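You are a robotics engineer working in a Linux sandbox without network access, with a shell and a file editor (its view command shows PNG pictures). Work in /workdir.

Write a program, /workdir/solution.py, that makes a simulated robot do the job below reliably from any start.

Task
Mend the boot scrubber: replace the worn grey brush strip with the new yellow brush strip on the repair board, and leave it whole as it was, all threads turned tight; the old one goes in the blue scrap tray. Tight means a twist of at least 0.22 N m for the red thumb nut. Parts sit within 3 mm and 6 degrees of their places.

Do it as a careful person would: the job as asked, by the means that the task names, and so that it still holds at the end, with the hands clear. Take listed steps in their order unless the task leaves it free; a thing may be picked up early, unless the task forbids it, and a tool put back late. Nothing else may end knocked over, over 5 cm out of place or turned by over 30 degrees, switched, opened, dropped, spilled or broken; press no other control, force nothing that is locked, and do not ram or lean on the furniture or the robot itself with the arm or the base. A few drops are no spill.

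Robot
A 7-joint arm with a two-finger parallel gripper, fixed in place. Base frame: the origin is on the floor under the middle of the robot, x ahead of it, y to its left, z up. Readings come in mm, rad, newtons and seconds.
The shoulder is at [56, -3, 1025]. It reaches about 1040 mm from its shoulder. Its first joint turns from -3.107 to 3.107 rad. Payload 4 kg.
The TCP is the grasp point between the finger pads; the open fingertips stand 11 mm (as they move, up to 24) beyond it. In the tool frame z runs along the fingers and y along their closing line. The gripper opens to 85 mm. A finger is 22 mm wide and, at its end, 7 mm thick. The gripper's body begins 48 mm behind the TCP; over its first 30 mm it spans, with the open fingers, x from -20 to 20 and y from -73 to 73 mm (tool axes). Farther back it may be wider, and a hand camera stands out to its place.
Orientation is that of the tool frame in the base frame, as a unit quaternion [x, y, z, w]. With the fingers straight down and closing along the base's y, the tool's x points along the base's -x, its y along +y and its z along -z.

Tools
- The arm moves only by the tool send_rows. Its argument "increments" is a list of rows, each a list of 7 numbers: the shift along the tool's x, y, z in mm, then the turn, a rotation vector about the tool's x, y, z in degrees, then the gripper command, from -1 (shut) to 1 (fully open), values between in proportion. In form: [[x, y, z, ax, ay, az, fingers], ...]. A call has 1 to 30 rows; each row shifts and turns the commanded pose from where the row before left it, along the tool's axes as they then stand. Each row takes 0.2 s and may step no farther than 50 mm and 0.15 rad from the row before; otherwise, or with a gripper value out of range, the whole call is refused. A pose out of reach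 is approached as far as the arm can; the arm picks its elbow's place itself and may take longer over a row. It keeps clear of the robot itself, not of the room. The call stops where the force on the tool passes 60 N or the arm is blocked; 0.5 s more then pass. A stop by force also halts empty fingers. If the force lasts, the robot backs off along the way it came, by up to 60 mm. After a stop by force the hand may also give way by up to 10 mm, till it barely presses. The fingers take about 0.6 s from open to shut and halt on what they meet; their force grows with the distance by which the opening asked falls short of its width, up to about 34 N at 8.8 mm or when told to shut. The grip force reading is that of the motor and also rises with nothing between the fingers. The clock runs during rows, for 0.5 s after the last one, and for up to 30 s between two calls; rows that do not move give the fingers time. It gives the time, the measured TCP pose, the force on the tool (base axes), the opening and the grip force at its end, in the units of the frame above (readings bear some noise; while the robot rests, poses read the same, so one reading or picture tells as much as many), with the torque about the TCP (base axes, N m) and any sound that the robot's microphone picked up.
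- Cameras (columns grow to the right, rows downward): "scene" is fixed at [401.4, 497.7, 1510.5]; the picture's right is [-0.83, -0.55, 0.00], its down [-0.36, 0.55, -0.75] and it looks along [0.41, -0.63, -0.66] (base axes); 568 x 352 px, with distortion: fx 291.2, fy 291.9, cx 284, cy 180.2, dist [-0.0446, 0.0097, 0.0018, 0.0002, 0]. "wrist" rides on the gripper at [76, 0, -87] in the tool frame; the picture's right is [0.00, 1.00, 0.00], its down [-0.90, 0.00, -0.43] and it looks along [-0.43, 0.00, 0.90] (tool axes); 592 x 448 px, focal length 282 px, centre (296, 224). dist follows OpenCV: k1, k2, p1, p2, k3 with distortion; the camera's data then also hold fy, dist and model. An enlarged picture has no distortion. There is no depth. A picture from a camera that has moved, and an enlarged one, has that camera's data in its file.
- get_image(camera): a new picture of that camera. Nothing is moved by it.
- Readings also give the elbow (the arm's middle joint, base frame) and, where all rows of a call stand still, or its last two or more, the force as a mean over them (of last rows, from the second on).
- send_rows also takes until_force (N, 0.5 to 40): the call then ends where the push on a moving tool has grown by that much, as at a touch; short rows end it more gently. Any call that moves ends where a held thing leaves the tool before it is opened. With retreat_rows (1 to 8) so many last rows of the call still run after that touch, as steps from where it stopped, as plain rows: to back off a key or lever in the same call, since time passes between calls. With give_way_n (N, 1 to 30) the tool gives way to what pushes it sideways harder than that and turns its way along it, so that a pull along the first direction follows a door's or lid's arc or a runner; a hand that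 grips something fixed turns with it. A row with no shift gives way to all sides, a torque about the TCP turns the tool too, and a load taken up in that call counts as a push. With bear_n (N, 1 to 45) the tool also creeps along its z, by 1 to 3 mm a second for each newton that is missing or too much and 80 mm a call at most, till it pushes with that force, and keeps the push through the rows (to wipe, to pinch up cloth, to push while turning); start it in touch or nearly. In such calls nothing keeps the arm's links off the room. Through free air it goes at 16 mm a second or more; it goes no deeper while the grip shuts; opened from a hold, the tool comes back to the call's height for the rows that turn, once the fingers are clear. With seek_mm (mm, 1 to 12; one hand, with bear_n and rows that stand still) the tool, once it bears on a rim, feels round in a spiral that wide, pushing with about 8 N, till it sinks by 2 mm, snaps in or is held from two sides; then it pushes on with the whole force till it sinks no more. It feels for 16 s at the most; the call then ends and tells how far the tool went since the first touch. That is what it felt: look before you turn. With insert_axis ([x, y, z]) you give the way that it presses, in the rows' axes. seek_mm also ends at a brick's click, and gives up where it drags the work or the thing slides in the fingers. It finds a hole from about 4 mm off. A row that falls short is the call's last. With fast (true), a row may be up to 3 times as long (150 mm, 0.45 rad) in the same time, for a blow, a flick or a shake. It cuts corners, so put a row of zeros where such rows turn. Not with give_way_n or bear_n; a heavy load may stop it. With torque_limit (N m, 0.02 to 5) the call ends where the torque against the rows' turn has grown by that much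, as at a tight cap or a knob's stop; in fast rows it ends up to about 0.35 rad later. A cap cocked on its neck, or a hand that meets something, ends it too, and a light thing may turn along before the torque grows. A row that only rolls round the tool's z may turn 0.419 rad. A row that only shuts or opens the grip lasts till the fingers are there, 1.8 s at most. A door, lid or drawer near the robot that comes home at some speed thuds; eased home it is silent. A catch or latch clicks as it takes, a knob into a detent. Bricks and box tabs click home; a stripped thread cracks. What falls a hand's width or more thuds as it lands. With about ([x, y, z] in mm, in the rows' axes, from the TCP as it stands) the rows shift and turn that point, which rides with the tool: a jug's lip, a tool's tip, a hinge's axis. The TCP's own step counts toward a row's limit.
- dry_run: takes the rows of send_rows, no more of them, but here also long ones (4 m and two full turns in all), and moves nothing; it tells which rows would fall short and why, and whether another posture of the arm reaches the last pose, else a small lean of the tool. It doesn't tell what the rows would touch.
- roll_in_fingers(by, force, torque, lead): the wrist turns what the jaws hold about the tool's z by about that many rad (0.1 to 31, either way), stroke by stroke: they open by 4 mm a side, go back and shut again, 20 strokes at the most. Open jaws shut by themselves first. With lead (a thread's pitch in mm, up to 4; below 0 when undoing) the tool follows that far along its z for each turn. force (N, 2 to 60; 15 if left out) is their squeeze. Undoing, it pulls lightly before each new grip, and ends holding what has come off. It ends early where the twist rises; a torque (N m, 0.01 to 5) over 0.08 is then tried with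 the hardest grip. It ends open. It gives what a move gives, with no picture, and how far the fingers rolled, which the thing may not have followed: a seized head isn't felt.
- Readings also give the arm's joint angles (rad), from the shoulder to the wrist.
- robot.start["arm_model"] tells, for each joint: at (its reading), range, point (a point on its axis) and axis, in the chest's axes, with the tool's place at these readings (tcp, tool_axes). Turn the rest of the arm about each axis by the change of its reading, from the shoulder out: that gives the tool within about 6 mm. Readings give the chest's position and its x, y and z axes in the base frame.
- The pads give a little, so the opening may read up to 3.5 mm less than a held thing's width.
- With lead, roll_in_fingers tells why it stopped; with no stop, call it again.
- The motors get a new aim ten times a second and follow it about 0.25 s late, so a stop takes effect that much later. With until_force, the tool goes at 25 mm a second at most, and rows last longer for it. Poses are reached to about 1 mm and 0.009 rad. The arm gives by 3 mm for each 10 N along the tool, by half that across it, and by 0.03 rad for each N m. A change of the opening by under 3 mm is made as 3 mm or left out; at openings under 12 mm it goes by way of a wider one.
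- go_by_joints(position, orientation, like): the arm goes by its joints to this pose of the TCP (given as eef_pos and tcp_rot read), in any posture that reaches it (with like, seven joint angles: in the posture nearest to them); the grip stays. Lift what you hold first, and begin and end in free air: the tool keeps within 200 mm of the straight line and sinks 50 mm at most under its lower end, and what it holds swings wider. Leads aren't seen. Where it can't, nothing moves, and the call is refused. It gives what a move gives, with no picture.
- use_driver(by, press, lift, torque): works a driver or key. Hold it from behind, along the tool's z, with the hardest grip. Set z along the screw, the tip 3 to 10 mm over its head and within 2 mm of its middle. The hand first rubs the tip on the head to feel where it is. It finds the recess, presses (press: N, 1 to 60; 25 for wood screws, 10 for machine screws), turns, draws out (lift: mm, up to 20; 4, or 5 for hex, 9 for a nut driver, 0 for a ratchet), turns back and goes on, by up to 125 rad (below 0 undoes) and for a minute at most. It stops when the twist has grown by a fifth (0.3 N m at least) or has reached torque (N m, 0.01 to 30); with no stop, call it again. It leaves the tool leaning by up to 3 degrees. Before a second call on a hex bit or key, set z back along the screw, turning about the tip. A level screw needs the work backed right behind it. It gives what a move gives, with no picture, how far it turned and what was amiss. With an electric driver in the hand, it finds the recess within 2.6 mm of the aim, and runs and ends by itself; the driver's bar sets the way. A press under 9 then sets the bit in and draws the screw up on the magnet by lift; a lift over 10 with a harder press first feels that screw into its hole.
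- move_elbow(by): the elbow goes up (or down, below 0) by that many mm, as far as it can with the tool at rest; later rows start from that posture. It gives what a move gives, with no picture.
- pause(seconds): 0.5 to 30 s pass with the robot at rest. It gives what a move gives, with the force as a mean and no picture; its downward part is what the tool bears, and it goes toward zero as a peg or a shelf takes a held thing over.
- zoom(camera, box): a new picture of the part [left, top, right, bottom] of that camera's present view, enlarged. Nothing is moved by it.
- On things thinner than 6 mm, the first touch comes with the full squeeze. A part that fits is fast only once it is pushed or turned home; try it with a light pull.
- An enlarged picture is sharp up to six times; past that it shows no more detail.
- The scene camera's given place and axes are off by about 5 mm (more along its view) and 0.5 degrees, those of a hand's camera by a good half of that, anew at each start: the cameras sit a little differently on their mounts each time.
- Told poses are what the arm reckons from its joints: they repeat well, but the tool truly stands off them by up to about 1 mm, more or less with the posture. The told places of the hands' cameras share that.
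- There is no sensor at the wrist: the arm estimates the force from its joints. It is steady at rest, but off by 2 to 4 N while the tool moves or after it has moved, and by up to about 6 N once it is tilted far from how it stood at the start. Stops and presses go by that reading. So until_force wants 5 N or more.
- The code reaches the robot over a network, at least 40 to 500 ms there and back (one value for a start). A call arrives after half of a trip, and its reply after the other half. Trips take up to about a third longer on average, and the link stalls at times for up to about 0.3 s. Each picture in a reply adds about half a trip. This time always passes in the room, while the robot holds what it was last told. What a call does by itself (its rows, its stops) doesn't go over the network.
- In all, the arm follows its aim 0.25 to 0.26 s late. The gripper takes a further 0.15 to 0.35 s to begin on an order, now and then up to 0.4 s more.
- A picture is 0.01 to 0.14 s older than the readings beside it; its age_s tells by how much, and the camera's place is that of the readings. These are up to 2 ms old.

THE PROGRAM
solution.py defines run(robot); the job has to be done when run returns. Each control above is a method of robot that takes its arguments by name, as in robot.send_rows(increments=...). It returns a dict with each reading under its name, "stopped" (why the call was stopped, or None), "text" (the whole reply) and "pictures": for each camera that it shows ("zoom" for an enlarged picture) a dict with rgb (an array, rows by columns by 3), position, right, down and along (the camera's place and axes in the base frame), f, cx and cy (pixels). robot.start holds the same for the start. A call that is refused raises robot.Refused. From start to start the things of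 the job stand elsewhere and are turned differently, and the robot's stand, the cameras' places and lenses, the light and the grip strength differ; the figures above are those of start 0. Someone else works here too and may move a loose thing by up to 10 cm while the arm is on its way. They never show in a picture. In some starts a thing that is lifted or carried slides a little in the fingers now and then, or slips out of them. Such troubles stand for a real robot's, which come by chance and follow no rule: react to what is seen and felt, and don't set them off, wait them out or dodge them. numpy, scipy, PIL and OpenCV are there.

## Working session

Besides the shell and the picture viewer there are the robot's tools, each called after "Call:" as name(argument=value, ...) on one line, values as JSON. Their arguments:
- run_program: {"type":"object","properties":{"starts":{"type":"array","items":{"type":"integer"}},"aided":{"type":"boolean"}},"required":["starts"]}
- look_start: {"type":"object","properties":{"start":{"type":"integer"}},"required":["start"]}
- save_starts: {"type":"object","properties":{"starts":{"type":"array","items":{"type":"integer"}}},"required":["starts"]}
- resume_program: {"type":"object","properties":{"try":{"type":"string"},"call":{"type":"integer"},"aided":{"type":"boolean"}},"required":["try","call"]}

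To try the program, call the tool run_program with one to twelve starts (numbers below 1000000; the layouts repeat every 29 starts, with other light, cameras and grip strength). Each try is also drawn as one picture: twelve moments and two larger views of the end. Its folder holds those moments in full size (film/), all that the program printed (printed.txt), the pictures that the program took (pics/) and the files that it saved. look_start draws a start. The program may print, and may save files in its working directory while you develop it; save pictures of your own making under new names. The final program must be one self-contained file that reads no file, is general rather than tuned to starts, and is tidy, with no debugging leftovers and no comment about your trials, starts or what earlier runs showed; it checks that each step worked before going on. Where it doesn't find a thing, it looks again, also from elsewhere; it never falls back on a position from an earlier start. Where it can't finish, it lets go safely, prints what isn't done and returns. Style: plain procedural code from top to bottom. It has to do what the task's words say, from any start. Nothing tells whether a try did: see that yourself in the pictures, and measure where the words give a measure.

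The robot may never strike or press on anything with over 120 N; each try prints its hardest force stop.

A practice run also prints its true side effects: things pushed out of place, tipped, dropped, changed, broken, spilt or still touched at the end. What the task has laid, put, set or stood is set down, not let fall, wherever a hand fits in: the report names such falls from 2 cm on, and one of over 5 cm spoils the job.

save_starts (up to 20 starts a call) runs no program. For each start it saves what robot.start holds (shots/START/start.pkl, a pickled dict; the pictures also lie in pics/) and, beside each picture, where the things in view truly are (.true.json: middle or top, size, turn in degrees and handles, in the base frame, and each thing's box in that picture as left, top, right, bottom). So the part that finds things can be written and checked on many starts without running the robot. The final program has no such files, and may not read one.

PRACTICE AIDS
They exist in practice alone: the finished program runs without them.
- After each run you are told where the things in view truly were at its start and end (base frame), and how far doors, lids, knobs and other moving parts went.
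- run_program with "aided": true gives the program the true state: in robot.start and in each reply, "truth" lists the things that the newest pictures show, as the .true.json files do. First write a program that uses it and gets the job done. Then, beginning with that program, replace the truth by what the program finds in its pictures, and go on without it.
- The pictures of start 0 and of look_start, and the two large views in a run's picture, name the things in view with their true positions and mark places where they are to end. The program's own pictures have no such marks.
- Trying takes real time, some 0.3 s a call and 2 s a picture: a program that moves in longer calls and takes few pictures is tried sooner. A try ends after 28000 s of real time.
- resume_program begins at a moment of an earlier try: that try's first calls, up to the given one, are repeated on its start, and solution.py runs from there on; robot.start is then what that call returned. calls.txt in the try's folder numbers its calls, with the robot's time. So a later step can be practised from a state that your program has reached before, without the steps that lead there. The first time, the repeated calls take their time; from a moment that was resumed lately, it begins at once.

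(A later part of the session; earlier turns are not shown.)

Call:
run_program(starts=[0,1,3,4,9,12,17,22,23,25,26,28], aided=true)

```text
start 0: the program ran to its end; ended at 855 s after 513 calls; force stops 0; side effects: none; picture: runs/022_start0/film.png
truly, at the start (base frame, mm): yellow brush strip middle [569.0, -190.0, 786.0], turned -90.0 degrees; yellow brush strip middle [625.0, -15.0, 778.0], turned 0.0 degrees; yellow brush strip middle [677.0, -190.0, 786.0], turned -90.0 degrees; yellow brush strip middle [731.0, -190.0, 786.0], turned -90.0 degrees; black side brush middle [650.0, -105.0, 821.0], turned -90.0 degrees; black side brush middle [650.0, -275.0, 821.0], turned 90.0 degrees; red thumb nut middle [650.0, -95.0, 865.0], turned -90.0 degrees; red thumb nut middle [650.0, -285.0, 865.0], turned -90.0 degrees; worn grey brush strip middle [623.0, -190.0, 785.0], turned -90.0 degrees; scrap tray top [625.0, 88.0, 763.0], turned -90.0 degrees
truly, at the end (base frame, mm): yellow brush strip middle [569.0, -190.0, 786.0], turned -90.0 degrees; yellow brush strip middle [623.0, -190.0, 786.0], turned -90.0 degrees; yellow brush strip middle [677.0, -190.0, 786.0], turned -90.0 degrees; yellow brush strip middle [731.0, -190.0, 786.0], turned -90.0 degrees; black side brush middle [651.0, -105.0, 821.0], turned -90.0 degrees; black side brush middle [650.0, -275.0, 821.0], turned 90.0 degrees; red thumb nut middle [650.0, -95.0, 865.0], turned -122.0 degrees; red thumb nut middle [650.0, -285.0, 865.0], turned 122.0 degrees; worn grey brush strip middle [625.0, 87.0, 781.0], turned 0.0 degrees; scrap tray top [625.0, 88.0, 763.0], turned -90.0 degrees; boot scrubber frame middle [650.0, -190.0, 813.0], turned -90.0 degrees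; repair board middle [625.0, -190.0, 754.0], turned -90.0 degrees; blue scrap tray middle [625.0, 88.0, 774.0], turned -90.0 degrees
The scrubber is mended.
calls 513 time 854.8

start 1: the program ran to its end; ended at 961 s after 520 calls; force stops 0; side effects: none; picture: runs/022_start1/film.png
truly, at the start (base frame, mm): yellow brush strip middle [519.0, -40.0, 786.0], turned -90.0 degrees; yellow brush strip middle [584.0, 129.0, 778.0], turned -167.0 degrees; yellow brush strip middle [627.0, -40.0, 786.0], turned -90.0 degrees; yellow brush strip middle [681.0, -40.0, 786.0], turned -90.0 degrees; black side brush middle [600.0, 44.0, 821.0], turned -90.0 degrees; black side brush middle [600.0, -125.0, 821.0], turned 90.0 degrees; red thumb nut middle [600.0, 55.0, 865.0], turned -90.0 degrees; red thumb nut middle [600.0, -135.0, 865.0], turned -90.0 degrees; worn grey brush strip middle [573.0, -40.0, 785.0], turned -90.0 degrees; scrap tray top [575.0, 238.0, 763.0], turned -90.0 degrees; boot scrubber frame middle [600.0, -40.0, 813.0], turned -90.0 degrees; repair board middle [575.0, -40.0, 754.0], turned -90.0 degrees
truly, at the end (base frame, mm): yellow brush strip middle [520.0, -40.0, 786.0], turned -90.0 degrees; yellow brush strip middle [574.0, -40.0, 786.0], turned 90.0 degrees; yellow brush strip middle [628.0, -40.0, 786.0], turned -90.0 degrees; yellow brush strip middle [681.0, -40.0, 786.0], turned -90.0 degrees; black side brush middle [601.0, 44.0, 821.0], turned -90.0 degrees; black side brush middle [601.0, -125.0, 821.0], turned 90.0 degrees; red thumb nut middle [601.0, 55.0, 865.0], turned 111.0 degrees; red thumb nut middle [601.0, -135.0, 865.0], turned -124.0 degrees; worn grey brush strip middle [576.0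, 237.0, 781.0], turned 0.0 degrees; scrap tray top [576.0, 238.0, 763.0], turned -90.0 degrees; boot scrubber frame middle [601.0, -40.0, 813.0], turned -90.0 degrees; repair board middle [575.0, -40.0, 754.0], turned -90.0 degrees; blue scrap tray middle [576.0, 238.0, 774.0], turned -90.0 degrees
The scrubber is mended.
calls 520 time 960.9

start 3: the program ran to its end; ended at 663 s after 325 calls; force stops 0; side effects: none; picture: runs/022_start3/film.png
truly, at the start (base frame, mm): yellow brush strip middle [569.0, -40.0, 786.0], turned -90.0 degrees; yellow brush strip middle [604.0, 111.0, 778.0], turned -178.0 degrees; yellow brush strip middle [677.0, -40.0, 786.0], turned -90.0 degrees; yellow brush strip middle [731.0, -40.0, 786.0], turned -90.0 degrees; black side brush middle [650.0, 44.0, 821.0], turned -90.0 degrees; black side brush middle [650.0, -125.0, 821.0], turned 90.0 degrees; red thumb nut middle [650.0, 55.0, 865.0], turned -90.0 degrees; red thumb nut middle [650.0, -135.0, 865.0], turned -90.0 degrees; worn grey brush strip middle [623.0, -40.0, 785.0], turned -90.0 degrees; scrap tray top [625.0, 238.0, 763.0], turned -90.0 degrees; blue scrap tray middle [625.0, 238.0, 774.0], turned -90.0 degrees; yellow duster middle [548.0, 429.0, 767.0], its own corners [[456.0, 463.0, 751.0], [459.0, 380.0, 759.0], [640.0, 427.0, 751.0], [559.0, 534.0, 751.0]], 28% lying open
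truly, at the end (base frame, mm): yellow brush strip middle [569.0, -41.0, 786.0], turned -90.0 degrees; yellow brush strip middle [604.0, 110.0, 778.0], turned -178.0 degrees; yellow brush strip middle [677.0, -41.0, 786.0], turned -90.0 degrees; yellow brush strip middle [731.0, -41.0, 786.0], turned -90.0 degrees; black side brush middle [606.0, -314.0, 795.0], turned -90.0 degrees; black side brush middle [610.0, -222.0, 795.0], turned 90.0 degrees; red thumb nut middle [488.0, 31.0, 767.0], turned -5.0 degrees; red thumb nut middle [486.0, -88.0, 767.0], turned 168.0 degrees; worn grey brush strip middle [471.0, -236.0, 777.0], turned -89.0 degrees; scrap tray top [625.0, 237.0, 763.0], turned -90.0 degrees; boot scrubber frame middle [650.0, -41.0, 813.0], turned -90.0 degrees; repair board middle [625.0, -41.0, 754.0], turned -90.0 degrees; blue scrap tray middle [625.0, 237.0, 774.0], turned -90.0 degrees
Trying again: the worn strip slipped out of the fingers.
Stopped: the fingers can't get round the worn strip. Not done: lay the worn strip in the scrap tray; fit the new strip; put back the side brushes; screw on and tighten the thumb nuts; check the scrubber.
calls 325 time 662.5

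start 4: the program ran to its end; ended at 1301 s after 707 calls; force stops 0; side effects: none; picture: runs/022_start4/film.png
truly, at the start (base frame, mm): yellow brush strip middle [619.0, -190.0, 786.0], turned -90.0 degrees; yellow brush strip middle [596.0, -2.0, 778.0], turned -6.0 degrees; yellow brush strip middle [727.0, -190.0, 786.0], turned -90.0 degrees; yellow brush strip middle [781.0, -190.0, 786.0], turned -90.0 degrees; black side brush middle [700.0, -106.0, 821.0], turned -90.0 degrees; black side brush middle [700.0, -275.0, 821.0], turned 90.0 degrees; red thumb nut middle [700.0, -95.0, 865.0], turned -90.0 degrees; red thumb nut middle [700.0, -285.0, 865.0], turned -90.0 degrees; worn grey brush strip middle [673.0, -190.0, 785.0], turned -90.0 degrees; scrap tray top [675.0, 88.0, 763.0], turned -90.0 degrees; repair board middle [675.0, -190.0, 754.0], turned -90.0 degrees; boot scrubber frame middle [700.0, -190.0, 813.0], turned -90.0 degrees
truly, at the end (base frame, mm): yellow brush strip middle [620.0, -190.0, 786.0], turned -90.0 degrees; yellow brush strip middle [674.0, -190.0, 786.0], turned -90.0 degrees; yellow brush strip middle [728.0, -190.0, 786.0], turned -90.0 degrees; yellow brush strip middle [782.0, -190.0, 786.0], turned -90.0 degrees; black side brush middle [701.0, -106.0, 821.0], turned -90.0 degrees; black side brush middle [701.0, -275.0, 821.0], turned 90.0 degrees; red thumb nut middle [540.0, -142.0, 767.0], turned -30.0 degrees; red thumb nut middle [700.0, -285.0, 865.0], turned 114.0 degrees; worn grey brush strip middle [676.0, 87.0, 781.0], turned 0.0 degrees; scrap tray top [676.0, 88.0, 763.0], turned -90.0 degrees; boot scrubber frame middle [701.0, -190.0, 813.0], turned -90.0 degrees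; repair board middle [675.0, -190.0, 754.0], turned -90.0 degrees; blue scrap tray middle [676.0, 88.0, 774.0], turned -90.0 degrees
Trying again: the right side brush slipped out of the fingers.
Trying again: the left thumb nut slipped out of the fingers.
Trying again: the left thumb nut slipped out of the fingers.
Stopped: the left thumb nut couldn't be put in its place. Not done: screw on and tighten the thumb nuts; check the scrubber.
calls 707 time 1301.2

start 9: the program ran to its end; ended at 644 s after 333 calls; force stops 0; side effects: none; picture: runs/022_start9/film.png
truly, at the start (base frame, mm): yellow brush strip middle [569.0, -140.0, 786.0], turned -90.0 degrees; yellow brush strip middle [541.0, 60.0, 778.0], turned -178.0 degrees; yellow brush strip middle [677.0, -140.0, 786.0], turned -90.0 degrees; yellow brush strip middle [731.0, -140.0, 786.0], turned -90.0 degrees; black side brush middle [650.0, -56.0, 821.0], turned -90.0 degrees; black side brush middle [650.0, -225.0, 821.0], turned 90.0 degrees; red thumb nut middle [650.0, -45.0, 865.0], turned -90.0 degrees; red thumb nut middle [650.0, -235.0, 865.0], turned -90.0 degrees; worn grey brush strip middle [623.0, -140.0, 785.0], turned -90.0 degrees; scrap tray top [625.0, 138.0, 763.0], turned -90.0 degrees; boot scrubber frame middle [650.0, -140.0, 813.0], turned -90.0 degrees; repair board middle [625.0, -140.0, 754.0], turned -90.0 degrees; blue scrap tray middle [625.0, 138.0, 774.0], turned -90.0 degrees
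truly, at the end (base frame, mm): yellow brush strip middle [569.0, -140.0, 786.0], turned -90.0 degrees; yellow brush strip middle [541.0, 60.0, 778.0], turned -178.0 degrees; yellow brush strip middle [677.0, -140.0, 786.0], turned -90.0 degrees; yellow brush strip middle [730.0, -140.0, 786.0], turned -90.0 degrees; black side brush middle [606.0, -416.0, 795.0], turned -90.0 degrees; black side brush middle [606.0, -324.0, 795.0], turned 90.0 degrees; red thumb nut middle [490.0, -93.0, 767.0], turned 136.0 degrees; red thumb nut middle [490.0, -189.0, 767.0], turned 42.0 degrees; worn grey brush strip middle [786.0, -139.0, 777.0], turned -90.0 degrees; scrap tray top [625.0, 138.0, 763.0], turned -90.0 degrees; boot scrubber frame middle [650.0, -140.0, 813.0], turned -90.0 degrees; repair board middle [625.0, -140.0, 754.0], turned -90.0 degrees; blue scrap tray middle [625.0, 138.0, 774.0], turned -90.0 degrees
Stopped: the fingers can't get round the worn strip. Not done: lay the worn strip in the scrap tray; fit the new strip; put back the side brushes; screw on and tighten the thumb nuts; check the scrubber.
calls 333 time 643.8

start 12: the program ran to its end; ended at 891 s after 499 calls; force stops 0; side effects: none; picture: runs/022_start12/film.png
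truly, at the start (base frame, mm): yellow brush strip middle [569.0, -40.0, 786.0], turned -90.0 degrees; yellow brush strip middle [625.0, 135.0, 778.0], turned 0.0 degrees; yellow brush strip middle [677.0, -40.0, 786.0], turned -90.0 degrees; yellow brush strip middle [731.0, -40.0, 786.0], turned -90.0 degrees; black side brush middle [650.0, 44.0, 821.0], turned -90.0 degrees; black side brush middle [650.0, -125.0, 821.0], turned 90.0 degrees; red thumb nut middle [650.0, 55.0, 865.0], turned -90.0 degrees; red thumb nut middle [650.0, -135.0, 865.0], turned -90.0 degrees; worn grey brush strip middle [623.0, -40.0, 785.0], turned -90.0 degrees; scrap tray top [625.0, 238.0, 763.0], turned -90.0 degrees; boot scrubber frame middle [650.0, -40.0, 813.0], turned -90.0 degrees; repair board middle [625.0, -40.0, 754.0], turned -90.0 degrees
truly, at the end (base frame, mm): yellow brush strip middle [569.0, -41.0, 786.0], turned -90.0 degrees; yellow brush strip middle [624.0, -40.0, 786.0], turned -90.0 degrees; yellow brush strip middle [677.0, -41.0, 786.0], turned -90.0 degrees; yellow brush strip middle [731.0, -41.0, 786.0], turned -90.0 degrees; black side brush middle [651.0, 43.0, 821.0], turned -90.0 degrees; black side brush middle [651.0, -125.0, 821.0], turned 90.0 degrees; red thumb nut middle [650.0, 54.0, 865.0], turned 117.0 degrees; red thumb nut middle [650.0, -136.0, 865.0], turned -124.0 degrees; worn grey brush strip middle [626.0, 239.0, 781.0], turned 0.0 degrees; scrap tray top [625.0, 238.0, 763.0], turned -90.0 degrees; boot scrubber frame middle [650.0, -41.0, 813.0], turned -90.0 degrees; repair board middle [625.0, -40.0, 754.0], turned -90.0 degrees; blue scrap tray middle [625.0, 238.0, 774.0], turned -90.0 degrees
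The scrubber is mended.
calls 499 time 890.7

start 17: the program ran to its end; ended at 647 s after 279 calls; force stops 0; side effects: none; picture: runs/022_start17/film.png
truly, at the start (base frame, mm): yellow brush strip middle [669.0, -90.0, 786.0], turned -90.0 degrees; yellow brush strip middle [725.0, 85.0, 778.0], turned 0.0 degrees; yellow brush strip middle [777.0, -90.0, 786.0], turned -90.0 degrees; yellow brush strip middle [831.0, -90.0, 786.0], turned -90.0 degrees; black side brush middle [750.0, -5.0, 821.0], turned -90.0 degrees; black side brush middle [750.0, -175.0, 821.0], turned 90.0 degrees; red thumb nut middle [750.0, 5.0, 865.0], turned -90.0 degrees; red thumb nut middle [750.0, -185.0, 865.0], turned -90.0 degrees; worn grey brush strip middle [723.0, -90.0, 785.0], turned -90.0 degrees; scrap tray top [725.0, 188.0, 763.0], turned -90.0 degrees
truly, at the end (base frame, mm): yellow brush strip middle [669.0, -90.0, 786.0], turned -90.0 degrees; yellow brush strip middle [725.0, 85.0, 778.0], turned 0.0 degrees; yellow brush strip middle [777.0, -90.0, 786.0], turned -90.0 degrees; yellow brush strip middle [831.0, -90.0, 786.0], turned -90.0 degrees; black side brush middle [706.0, -364.0, 795.0], turned -90.0 degrees; black side brush middle [715.0, -271.0, 795.0], turned 90.0 degrees; red thumb nut middle [586.0, -16.0, 767.0], turned 92.0 degrees; red thumb nut middle [591.0, -138.0, 767.0], turned 166.0 degrees; worn grey brush strip middle [574.0, -279.0, 777.0], turned -90.0 degrees; scrap tray top [725.0, 188.0, 763.0], turned -90.0 degrees; boot scrubber frame middle [750.0, -90.0, 813.0], turned -90.0 degrees; repair board middle [725.0, -90.0, 754.0], turned -90.0 degrees; blue scrap tray middle [725.0, 188.0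, 774.0], turned -90.0 degrees
Trying again: the left thumb nut slipped out of the fingers.
Stopped: there is no free place for the worn strip. Not done: lay the worn strip in the scrap tray; fit the new strip; put back the side brushes; screw on and tighten the thumb nuts; check the scrubber.
calls 279 time 646.9

start 22: the program ran to its end; ended at 960 s after 490 calls; force stops 0; side effects: none; picture: runs/022_start22/film.png
truly, at the start (base frame, mm): yellow brush strip middle [619.0, -190.0, 786.0], turned -90.0 degrees; yellow brush strip middle [688.0, -34.0, 778.0], turned 177.0 degrees; yellow brush strip middle [727.0, -190.0, 786.0], turned -90.0 degrees; yellow brush strip middle [781.0, -190.0, 786.0], turned -90.0 degrees; black side brush middle [700.0, -106.0, 821.0], turned -90.0 degrees; black side brush middle [700.0, -275.0, 821.0], turned 90.0 degrees; red thumb nut middle [700.0, -95.0, 865.0], turned -90.0 degrees; red thumb nut middle [700.0, -285.0, 865.0], turned -90.0 degrees; worn grey brush strip middle [673.0, -190.0, 785.0], turned -90.0 degrees; scrap tray top [670.0, 59.0, 763.0], turned 84.0 degrees; repair board middle [675.0, -190.0, 754.0], turned -90.0 degrees; boot scrubber frame middle [700.0, -190.0, 813.0], turned -90.0 degrees; blue scrap tray middle [670.0, 59.0, 774.0], turned 84.0 degrees
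truly, at the end (base frame, mm): yellow brush strip middle [620.0, -191.0, 786.0], turned -90.0 degrees; yellow brush strip middle [675.0, -190.0, 786.0], turned 90.0 degrees; yellow brush strip middle [729.0, -191.0, 786.0], turned -90.0 degrees; yellow brush strip middle [782.0, -191.0, 786.0], turned -90.0 degrees; black side brush middle [702.0, -106.0, 821.0], turned -90.0 degrees; black side brush middle [702.0, -275.0, 821.0], turned 90.0 degrees; red thumb nut middle [701.0, -96.0, 865.0], turned -125.0 degrees; red thumb nut middle [701.0, -286.0, 865.0], turned 112.0 degrees; worn grey brush strip middle [671.0, 58.0, 781.0], turned -6.0 degrees; scrap tray top [671.0, 59.0, 763.0], turned 84.0 degrees; boot scrubber frame middle [701.0, -191.0, 813.0], turned -90.0 degrees; repair board middle [676.0, -190.0, 754.0], turned -90.0 degrees; blue scrap tray middle [671.0, 59.0, 774.0], turned 84.0 degrees
The scrubber is mended.
calls 490 time 960.3

start 23: the program ran to its end; ended at 538 s after 299 calls; force stops 0; side effects: bs worn on the floor; bs worn was dropped, not set down; picture: runs/022_start23/film.png
truly, at the start (base frame, mm): yellow brush strip middle [519.0, -140.0, 786.0], turned -90.0 degrees; yellow brush strip middle [499.0, 55.0, 778.0], turned -5.0 degrees; yellow brush strip middle [627.0, -140.0, 786.0], turned -90.0 degrees; yellow brush strip middle [681.0, -140.0, 786.0], turned -90.0 degrees; black side brush middle [600.0, -56.0, 821.0], turned -90.0 degrees; black side brush middle [600.0, -225.0, 821.0], turned 90.0 degrees; red thumb nut middle [600.0, -45.0, 865.0], turned -90.0 degrees; red thumb nut middle [600.0, -235.0, 865.0], turned -90.0 degrees; worn grey brush strip middle [573.0, -140.0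, 785.0], turned -90.0 degrees; scrap tray top [575.0, 138.0, 763.0], turned -90.0 degrees; blue scrap tray middle [575.0, 138.0, 774.0], turned -90.0 degrees; yellow duster middle [498.0, 329.0, 767.0], its own corners [[406.0, 363.0, 751.0], [408.0, 280.0, 759.0], [590.0, 327.0, 751.0], [509.0, 434.0, 751.0]], 28% lying open
truly, at the end (base frame, mm): yellow brush strip middle [519.0, -140.0, 786.0], turned -90.0 degrees; yellow brush strip middle [499.0, 55.0, 778.0], turned -5.0 degrees; yellow brush strip middle [627.0, -140.0, 786.0], turned -90.0 degrees; yellow brush strip middle [681.0, -140.0, 786.0], turned -90.0 degrees; black side brush middle [558.0, -410.0, 795.0], turned -90.0 degrees; black side brush middle [557.0, -322.0, 795.0], turned 90.0 degrees; red thumb nut middle [439.0, -93.0, 767.0], turned 138.0 degrees; red thumb nut middle [441.0, -188.0, 767.0], turned 54.0 degrees; scrap tray top [575.0, 138.0, 763.0], turned -90.0 degrees; boot scrubber frame middle [600.0, -140.0, 813.0], turned -90.0 degrees; repair board middle [575.0, -140.0, 754.0], turned -90.0 degrees; blue scrap tray middle [575.0, 138.0, 774.0], turned -90.0 degrees
Trying again: the right side brush slipped out of the fingers.
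Trying again: the right side brush slipped out of the fingers.
Stopped: the worn strip can't be found. Not done: lay the worn strip in the scrap tray; fit the new strip; put back the side brushes; screw on and tighten the thumb nuts; check the scrubber.
calls 299 time 538.2

start 25: the program ran to its end; ended at 994 s after 489 calls; force stops 0; side effects: none; picture: runs/022_start25/film.png
truly, at the start (base frame, mm): yellow brush strip middle [569.0, -90.0, 786.0], turned -90.0 degrees; yellow brush strip middle [573.0, 110.0, 778.0], turned -1.0 degrees; yellow brush strip middle [677.0, -90.0, 786.0], turned -90.0 degrees; yellow brush strip middle [731.0, -90.0, 786.0], turned -90.0 degrees; black side brush middle [650.0, -5.0, 821.0], turned -90.0 degrees; black side brush middle [650.0, -175.0, 821.0], turned 90.0 degrees; red thumb nut middle [650.0, 5.0, 865.0], turned -90.0 degrees; red thumb nut middle [650.0, -185.0, 865.0], turned -90.0 degrees; worn grey brush strip middle [623.0, -90.0, 785.0], turned -90.0 degrees; scrap tray top [625.0, 188.0, 763.0], turned -90.0 degrees; yellow duster middle [548.0, 379.0, 767.0], its own corners [[456.0, 413.0, 751.0], [458.0, 330.0, 759.0], [640.0, 377.0, 751.0], [559.0, 485.0, 751.0]], 28% lying open; blue scrap tray middle [625.0, 188.0, 774.0], turned -90.0 degrees
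truly, at the end (base frame, mm): yellow brush strip middle [569.0, -90.0, 786.0], turned -90.0 degrees; yellow brush strip middle [624.0, -89.0, 786.0], turned -90.0 degrees; yellow brush strip middle [677.0, -90.0, 786.0], turned -90.0 degrees; yellow brush strip middle [731.0, -90.0, 786.0], turned -90.0 degrees; black side brush middle [651.0, -5.0, 821.0], turned -90.0 degrees; black side brush middle [650.0, -175.0, 821.0], turned 90.0 degrees; red thumb nut middle [650.0, 5.0, 865.0], turned 118.0 degrees; red thumb nut middle [650.0, -185.0, 865.0], turned 114.0 degrees; worn grey brush strip middle [626.0, 188.0, 781.0], turned 0.0 degrees; scrap tray top [625.0, 188.0, 763.0], turned -90.0 degrees; boot scrubber frame middle [650.0, -90.0, 813.0], turned -90.0 degrees; repair board middle [625.0, -90.0, 754.0], turned -90.0 degrees; blue scrap tray middle [625.0, 188.0, 774.0], turned -90.0 degrees
The scrubber is mended.
calls 489 time 993.6

start 26: the program ran to its end; ended at 826 s after 494 calls; force stops 0; side effects: none; picture: runs/022_start26/film.png
truly, at the start (base frame, mm): yellow brush strip middle [569.0, -40.0, 786.0], turned -90.0 degrees; yellow brush strip middle [592.0, 140.0, 778.0], turned 0.0 degrees; yellow brush strip middle [677.0, -40.0, 786.0], turned -90.0 degrees; yellow brush strip middle [731.0, -40.0, 786.0], turned -90.0 degrees; black side brush middle [650.0, 44.0, 821.0], turned -90.0 degrees; black side brush middle [650.0, -125.0, 821.0], turned 90.0 degrees; red thumb nut middle [650.0, 55.0, 865.0], turned -90.0 degrees; red thumb nut middle [650.0, -135.0, 865.0], turned -90.0 degrees; worn grey brush strip middle [623.0, -40.0, 785.0], turned -90.0 degrees; scrap tray top [625.0, 238.0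, 763.0], turned -90.0 degrees; boot scrubber frame middle [650.0, -40.0, 813.0], turned -90.0 degrees; repair board middle [625.0, -40.0, 754.0], turned -90.0 degrees
truly, at the end (base frame, mm): yellow brush strip middle [570.0, -41.0, 786.0], turned -90.0 degrees; yellow brush strip middle [625.0, -41.0, 786.0], turned -90.0 degrees; yellow brush strip middle [678.0, -41.0, 786.0], turned -90.0 degrees; yellow brush strip middle [732.0, -41.0, 786.0], turned -90.0 degrees; black side brush middle [651.0, 44.0, 821.0], turned -90.0 degrees; black side brush middle [651.0, -125.0, 821.0], turned 90.0 degrees; red thumb nut middle [651.0, 54.0, 865.0], turned 110.0 degrees; red thumb nut middle [651.0, -136.0, 865.0], turned -121.0 degrees; worn grey brush strip middle [626.0, 238.0, 781.0], turned 0.0 degrees; scrap tray top [626.0, 238.0, 763.0], turned -90.0 degrees; boot scrubber frame middle [651.0, -41.0, 813.0], turned -90.0 degrees; repair board middle [626.0, -40.0, 754.0], turned -90.0 degrees; blue scrap tray middle [626.0, 238.0, 774.0], turned -90.0 degrees
The scrubber is mended.
calls 494 time 825.5

start 28: the program ran to its end; ended at 874 s after 501 calls; force stops 0; side effects: none; picture: runs/022_start28/film.png
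truly, at the start (base frame, mm): yellow brush strip middle [619.0, -190.0, 786.0], turned -90.0 degrees; yellow brush strip middle [675.0, -15.0, 778.0], turned 0.0 degrees; yellow brush strip middle [727.0, -190.0, 786.0], turned -90.0 degrees; yellow brush strip middle [781.0, -190.0, 786.0], turned -90.0 degrees; black side brush middle [700.0, -106.0, 821.0], turned -90.0 degrees; black side brush middle [700.0, -275.0, 821.0], turned 90.0 degrees; red thumb nut middle [700.0, -95.0, 865.0], turned -90.0 degrees; red thumb nut middle [700.0, -285.0, 865.0], turned -90.0 degrees; worn grey brush strip middle [673.0, -190.0, 785.0], turned -90.0 degrees; scrap tray top [675.0, 88.0, 763.0], turned -90.0 degrees
truly, at the end (base frame, mm): yellow brush strip middle [620.0, -190.0, 786.0], turned -90.0 degrees; yellow brush strip middle [674.0, -191.0, 786.0], turned -90.0 degrees; yellow brush strip middle [728.0, -190.0, 786.0], turned -90.0 degrees; yellow brush strip middle [782.0, -190.0, 786.0], turned -90.0 degrees; black side brush middle [701.0, -106.0, 821.0], turned -90.0 degrees; black side brush middle [701.0, -275.0, 821.0], turned 90.0 degrees; red thumb nut middle [701.0, -95.0, 865.0], turned -118.0 degrees; red thumb nut middle [701.0, -285.0, 865.0], turned 132.0 degrees; worn grey brush strip middle [676.0, 87.0, 781.0], turned 0.0 degrees; scrap tray top [676.0, 88.0, 763.0], turned -90.0 degrees; boot scrubber frame middle [701.0, -190.0, 813.0], turned -90.0 degrees; repair board middle [676.0, -190.0, 754.0], turned -90.0 degrees; blue scrap tray middle [676.0, 88.0, 774.0], turned -90.0 degrees
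The scrubber is mended.
calls 501 time 874.3
```

```bash
cd /workdir && cat > tv.sh <<'EOF'
#!/bin/bash
# tv.sh run pattern nth lines
f=runs/$1/trace.txt
a=$(grep -n "$2" $f | sed -n "${3:-1}p" | cut -d: -f1)
tail -n +$a $f | grep -v "choose_g\|> measure [a-z]* \|> lower\|> settle\|< measure\|< spot" | sed -E 's/ n[0-9]+ \[[^]]*\]//; s/ T \[[^]]*\]//; s/ j7 \S+//; s/stopped in row ([0-9]+): the (\w+).*/STOP\1 \2/; s/zoom \[0, 0, 592, 448\]/pic/; s/fit_edges ->/fit/' | tr -s ' ' | awk '/^ (fit|search|truth|< lower)/{printf "%s",$0; next}{printf "\n%s",$0}' | cut -c1-230 | head -${4:-60}; echo
EOF
chmod +x tv.sh; ./tv.sh 022_start9 "^> handle worn" 1 60;  ./tv.sh 022_start23 "> put_in_tray" 1 45 | tail -32
```

```text
> handle worn strip put_in_tray
 > pick_up worn strip
 > reach_for worn strip
 #220 t424 <599.8 -140.1 959.5|-0.0 -19.9 0.2> F [0.2, -0.4, -0.8] o 41.4
 #221 t428 <623.4 -139.9 917.7|-90.0 -20.0 0.4> F [-1.0, -1.2, 0.3] o 41.4
 #222 pic fit (<622.9 -139.3 787.0|90.0 1.2 -0.0>,1.00) truth [623.0, -140.0, 785.0] -90.0 0 [767.0, 804.0]
 #223 t429 <622.8 -139.8 918.2|-90.2 -19.9 -0.1> F [-0.4, -1.1, -0.3] o 41.4
 #224 t433 <622.2 -139.5 840.6|-89.7 -20.5 -0.2> F [0.2, -0.5, 0.7] o 41.4 < lower -1.36
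 #225 pic fit (<622.7 -139.7 787.0|90.0 -0.1 -0.0>,1.00) truth [623.0, -140.0, 785.0] -90.0 0 [767.0, 804.0]
 #226 t435 <622.5 -139.3 841.9|-89.7 -19.9 -0.1> F [0.7, -0.8, 0.4] o 41.4
 #227 t437 <622.9 -139.9 798.8|-90.2 -19.9 -0.1> F [0.7, -0.1, 0.1] o 41.4 < lower -0.21
 #228 pic fit (<622.9 -139.6 786.8|90.0 0.0 0.0>,0.77) truth [623.0, -140.0, 785.0] -90.0 0 [767.0, 804.0]
 #229 t439 <622.9 -139.9 798.9|-90.2 -20.0 -0.0> F [0.4, -0.3, 0.1] o 36.1
 #230 t442 <622.6 -139.1 917.0|-90.2 -20.0 -0.0> F [-0.1, -1.3, -3.0] o 36.1
 > put_in_tray worn strip
 #231 t446 <625.7 137.7 916.0|0.1 -19.9 -0.4> F [-0.6, 0.8, -2.8] o 36.1
 #232 pic fit (<627.4 136.2 917.8|-178.7 -8.1 0.2>,0.78) truth [626.0, 138.0, 902.0] 0.0 0 [884.0, 921.0]
 #233 t451 <622.5 139.8 822.5|-1.6 -27.8 0.3> F [-0.1, -0.6, -0.7] o 36.1 < lower 0.44
 #234 pic fit (<624.8 138.3 789.5|-0.1 0.0 0.0>,0.95) truth [625.0, 138.0, 774.0] -90.0 0 [759.0, 789.0]
 #235 t454 <623.2 140.1 793.4|-1.7 -27.9 0.2> F [-1.0, 1.2, 0.2] o 36.1 STOP9 force
 #236 t455 <623.2 140.4 793.3|-1.7 -27.9 0.2> F [-1.8, 0.5, -1.3] o 36.1 STOP3 force < lower 21.24
 < put_in_tray False
 > park 
 > set_down <470.0 -347.9 777.5|90.0 0.0 0.0>
 #237 t458 <622.6 140.1 917.6|-1.7 -28.0 0.3> F [-0.8, 0.7, -2.6] o 36.1
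 #238 t463 <473.3 -347.9 918.0|-91.2 -28.4 0.4> F [0.2, -1.0, -0.8] o 36.1
 #239 pic fit (<473.4 -349.9 907.6|89.0 0.3 -0.2>,0.81) truth [473.0, -350.0, 906.0] -91.0 1 [887.0, 926.0]
 #240 t464 <470.0 -345.6 917.9|-90.4 -27.9 -0.2> F [0.7, -1.3, -1.1] o 36.1
 #241 t469 <470.4 -345.7 819.2|-89.9 -27.8 -0.0> F [-1.8, -0.1, -0.6] o 36.1 STOP22 force
 #242 t470 <470.3 -345.7 819.1|-89.9 -27.8 -0.0> F [-2.2, -0.8, 0.1] o 36.1 STOP2 force < lower 39.24
 #243 t473 <469.8 -345.3 918.1|-89.9 -27.7 -0.1> F [-1.0, -0.5, -2.1] o 36.1
 < set_down False
 > set_down <786.0 -139.9 777.5|90.0 0.0 0.0>
 #244 t477 <785.8 -137.7 916.7|-91.1 -28.8 2.8> F [-0.8, 0.1, -1.6] o 36.1
 #245 pic fit (<785.9 -140.2 905.9|90.2 1.2 -2.4>,0.83) truth [786.0, -141.0, 905.0] -90.0 2 [884.0, 926.0]
 #246 t478 <786.8 -137.9 917.7|-91.7 -28.3 2.9> F [-0.6, -0.2, -1.2] o 36.1
 #247 t485 <786.3 -137.0 792.3|-90.2 -27.7 0.5> F [-0.6, -0.2, 0.8] o 36.1 STOP28 force
 #248 t486 <785.6 -137.2 792.1|-89.9 -27.5 0.1> F [-1.1, -0.5, 0.9] o 36.1 STOP3 force < lower 11.76
 #249 t487 <786.1 -137.2 792.1|-89.9 -27.5 0.1> F [-0.5, -0.6, 0.0] o 42.2
 #250 t489 <785.7 -137.4 917.3|-90.8 -27.9 2.6> F [-0.7, -0.5, 0.0] o 42.2
 < set_down True
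 > pick_up worn strip
 > reach_for worn strip
 #251 t490 <785.7 -137.3 916.9|-90.8 -27.9 2.6> F [-0.7, -0.5, -0.1] o 42.2
 #252 t492 <787.2 -139.9 918.1|-91.4 -21.6 3.3> F [0.2, -1.4, -0.7] o 42.2
 #253 pic fit (<785.5 -139.7 777.9|90.0 -0.0 0.0>,1.00) truth [786.0, -139.0, 777.0] -90.0 0 [759.0, 796.0]
 #254 t493 <787.0 -138.9 916.6|-91.4 -23.1 3.4> F [0.6, -0.7, 0.2] o 42.2
 #255 t497 <787.5 -139.6 833.8|-90.4 -22.5 0.1> F [-1.0, 0.1, 0.9] o 42.2 < lower 0.88
 #256 pic fit (<785.9 -139.3 778.8|90.1 -0.1 -0.0>,1.00) truth [786.0, -139.0, 777.0] -90.0 0 [759.0, 796.0]
 #257 t500 <786.8 -138.8 790.0|-89.8 -22.0 -0.4> F [-0.7, -0.9, 0.6] o 42.2 < lower -0.83
 #258 pic fit (<785.6 -138.9 778.5|90.1 0.2 -0.0>,0.64)
 > find worn strip
 #259 t503 <787.4 -139.8 917.2|-91.3 -22.6 3.2> F [-0.2, -1.0, 0.2] o 42.2
 #260 t506 <736.7 -139.1 960.8|-0.0 -19.8 0.1> F [0.8, 0.0, -0.2] o 42.2
 #261 pic
 > spot worn strip [785.9, -139.27, 778.83] 200 search -> (<785.9 -139.3 777.5|88.0 0.0 0.0>,0.99) search -> (<785.9 -139.3 785.5|88.0 0.0 0.0>,0.97) fit (<785.5 -139.3 778.6|90.1 0.0 0.0>,1.00) truth [786.0, -139.0, 777.0] -90.0 
 #262 t511 <786.3 -139.0 917.0|-91.6 -23.1 3.5> F [-0.3, -1.2, -0.1] o 42.2
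 #263 pic fit (<785.7 -139.0 778.9|-90.0 -0.9 0.0>,1.00) truth [786.0, -139.0, 777.0] -90.0 0 [759.0, 796.0]
 #264 t512 <787.6 -139.3 918.0|-91.6 -22.6 3.5> F [-0.2, -1.3, -0.7] o 42.2

 #267 t479 <424.8 -328.5 917.5|-90.4 -29.1 0.2> F [0.9, 0.7, 2.1] o 36.0
 #268 t484 <424.7 -327.7 818.2|-90.3 -28.9 0.2> F [-0.3, 3.1, 1.5] o 36.0 STOP22 force
 #269 t485 <424.6 -327.6 818.1|-90.3 -28.9 0.2> F [0.0, 2.8, 0.8] o 36.0 STOP2 force < lower 39.21
 #270 t487 <425.2 -327.9 917.5|-90.4 -28.9 0.2> F [-0.4, -0.1, 2.0] o 36.0
 < set_down False
 > set_down <268.4 -288.2 777.4|90.0 0.0 0.0>
 #271 t490 <267.8 -285.4 917.9|-89.6 -28.7 -0.2> F [0.2, 1.1, 1.9] o 36.0
 #272 pic fit (<267.9 -289.4 908.0|90.2 -0.0 0.2>,0.88) truth [267.0, -289.0, 907.0] -90.0 0 [888.0, 926.0]
 #273 t491 <268.2 -284.1 917.1|-89.9 -28.9 0.2> F [-0.1, 1.7, 1.4] o 36.0
 #274 t497 <268.5 -282.6 779.6|-90.3 -28.8 0.2> F [0.0, 2.8, 0.0] o 36.0 < lower 0.29
 #275 t498 <268.7 -282.9 779.3|-90.4 -28.9 0.2> F [0.8, 3.0, 0.9] o 41.9 heard: thud, thud
 #276 t501 <268.8 -283.4 917.5|-90.1 -28.7 -0.2> F [0.0, 1.8, 1.9] o 41.9
 < set_down True
 > pick_up worn strip
 > reach_for worn strip
 #277 t502 <268.8 -283.5 917.2|-90.0 -28.7 -0.2> F [0.0, 1.8, 1.9] o 41.9
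 #278 t503 <269.1 -286.6 917.3|-90.3 -20.2 0.4> F [0.2, 1.8, 1.0] o 41.9
 #279 pic fit (<272.6 -277.3 799.4|89.6 6.1 -0.0>,0.26)
 > find worn strip
 #280 t507 <219.1 -286.4 959.5|-0.1 -19.6 0.0> F [0.8, 1.2, -2.1] o 41.9
 #281 pic
 > spot worn strip [268.64, -286.57, 769.67] 200 search -> (<126.6 -286.6 777.4|132.0 0.0 0.0>,0.46) search -> (<126.6 -288.6 785.4|44.0 0.0 0.0>,0.46) fit (<130.6 -293.0 785.4|41.5 0.0 0.0>,0.15)
 #282 t509 <197.8 -285.8 1029.3|-0.4 -20.1 0.3> F [1.7, 0.6, 0.5] o 41.9
 #283 pic
 > spot worn strip [268.64, -286.57, 769.67] 200 search -> (<452.6 -240.6 777.4|96.0 0.0 0.0>,0.58) search -> (<428.6 -486.6 785.4|72.0 0.0 0.0>,0.58) fit (<452.6 -240.6 777.4|96.0 0.0 0.0>,0.07)
 #284 t511 <198.3 -177.1 1029.0|0.2 -19.9 -0.3> F [1.1, 0.5, -0.1] o 41.9
 #285 pic
 > spot worn strip [268.64, -286.57, 769.67] 200 search -> (<414.6 -482.6 777.4|60.0 0.0 0.0>,0.63) search -> (<410.6 -476.6 785.4|60.0 0.0 0.0>,0.63) fit (<415.5 -483.1 777.4|58.5 0.0 0.0>,0.03)
 #286 t514 <199.0 -396.6 1028.8|0.2 -20.0 0.1> F [-0.7, 0.2, -0.9] o 41.9
 #287 pic
 > spot worn strip [268.64, -286.57, 769.67] 200 search -> (<444.6 -242.6 777.4|100.0 0.0 0.0>,0.60) search -> (<432.6 -244.6 785.4|104.0 0.0 0.0>,0.60) fit (<444.6 -242.6 777.4|100.0 0.0 0.0>,0.00)
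```

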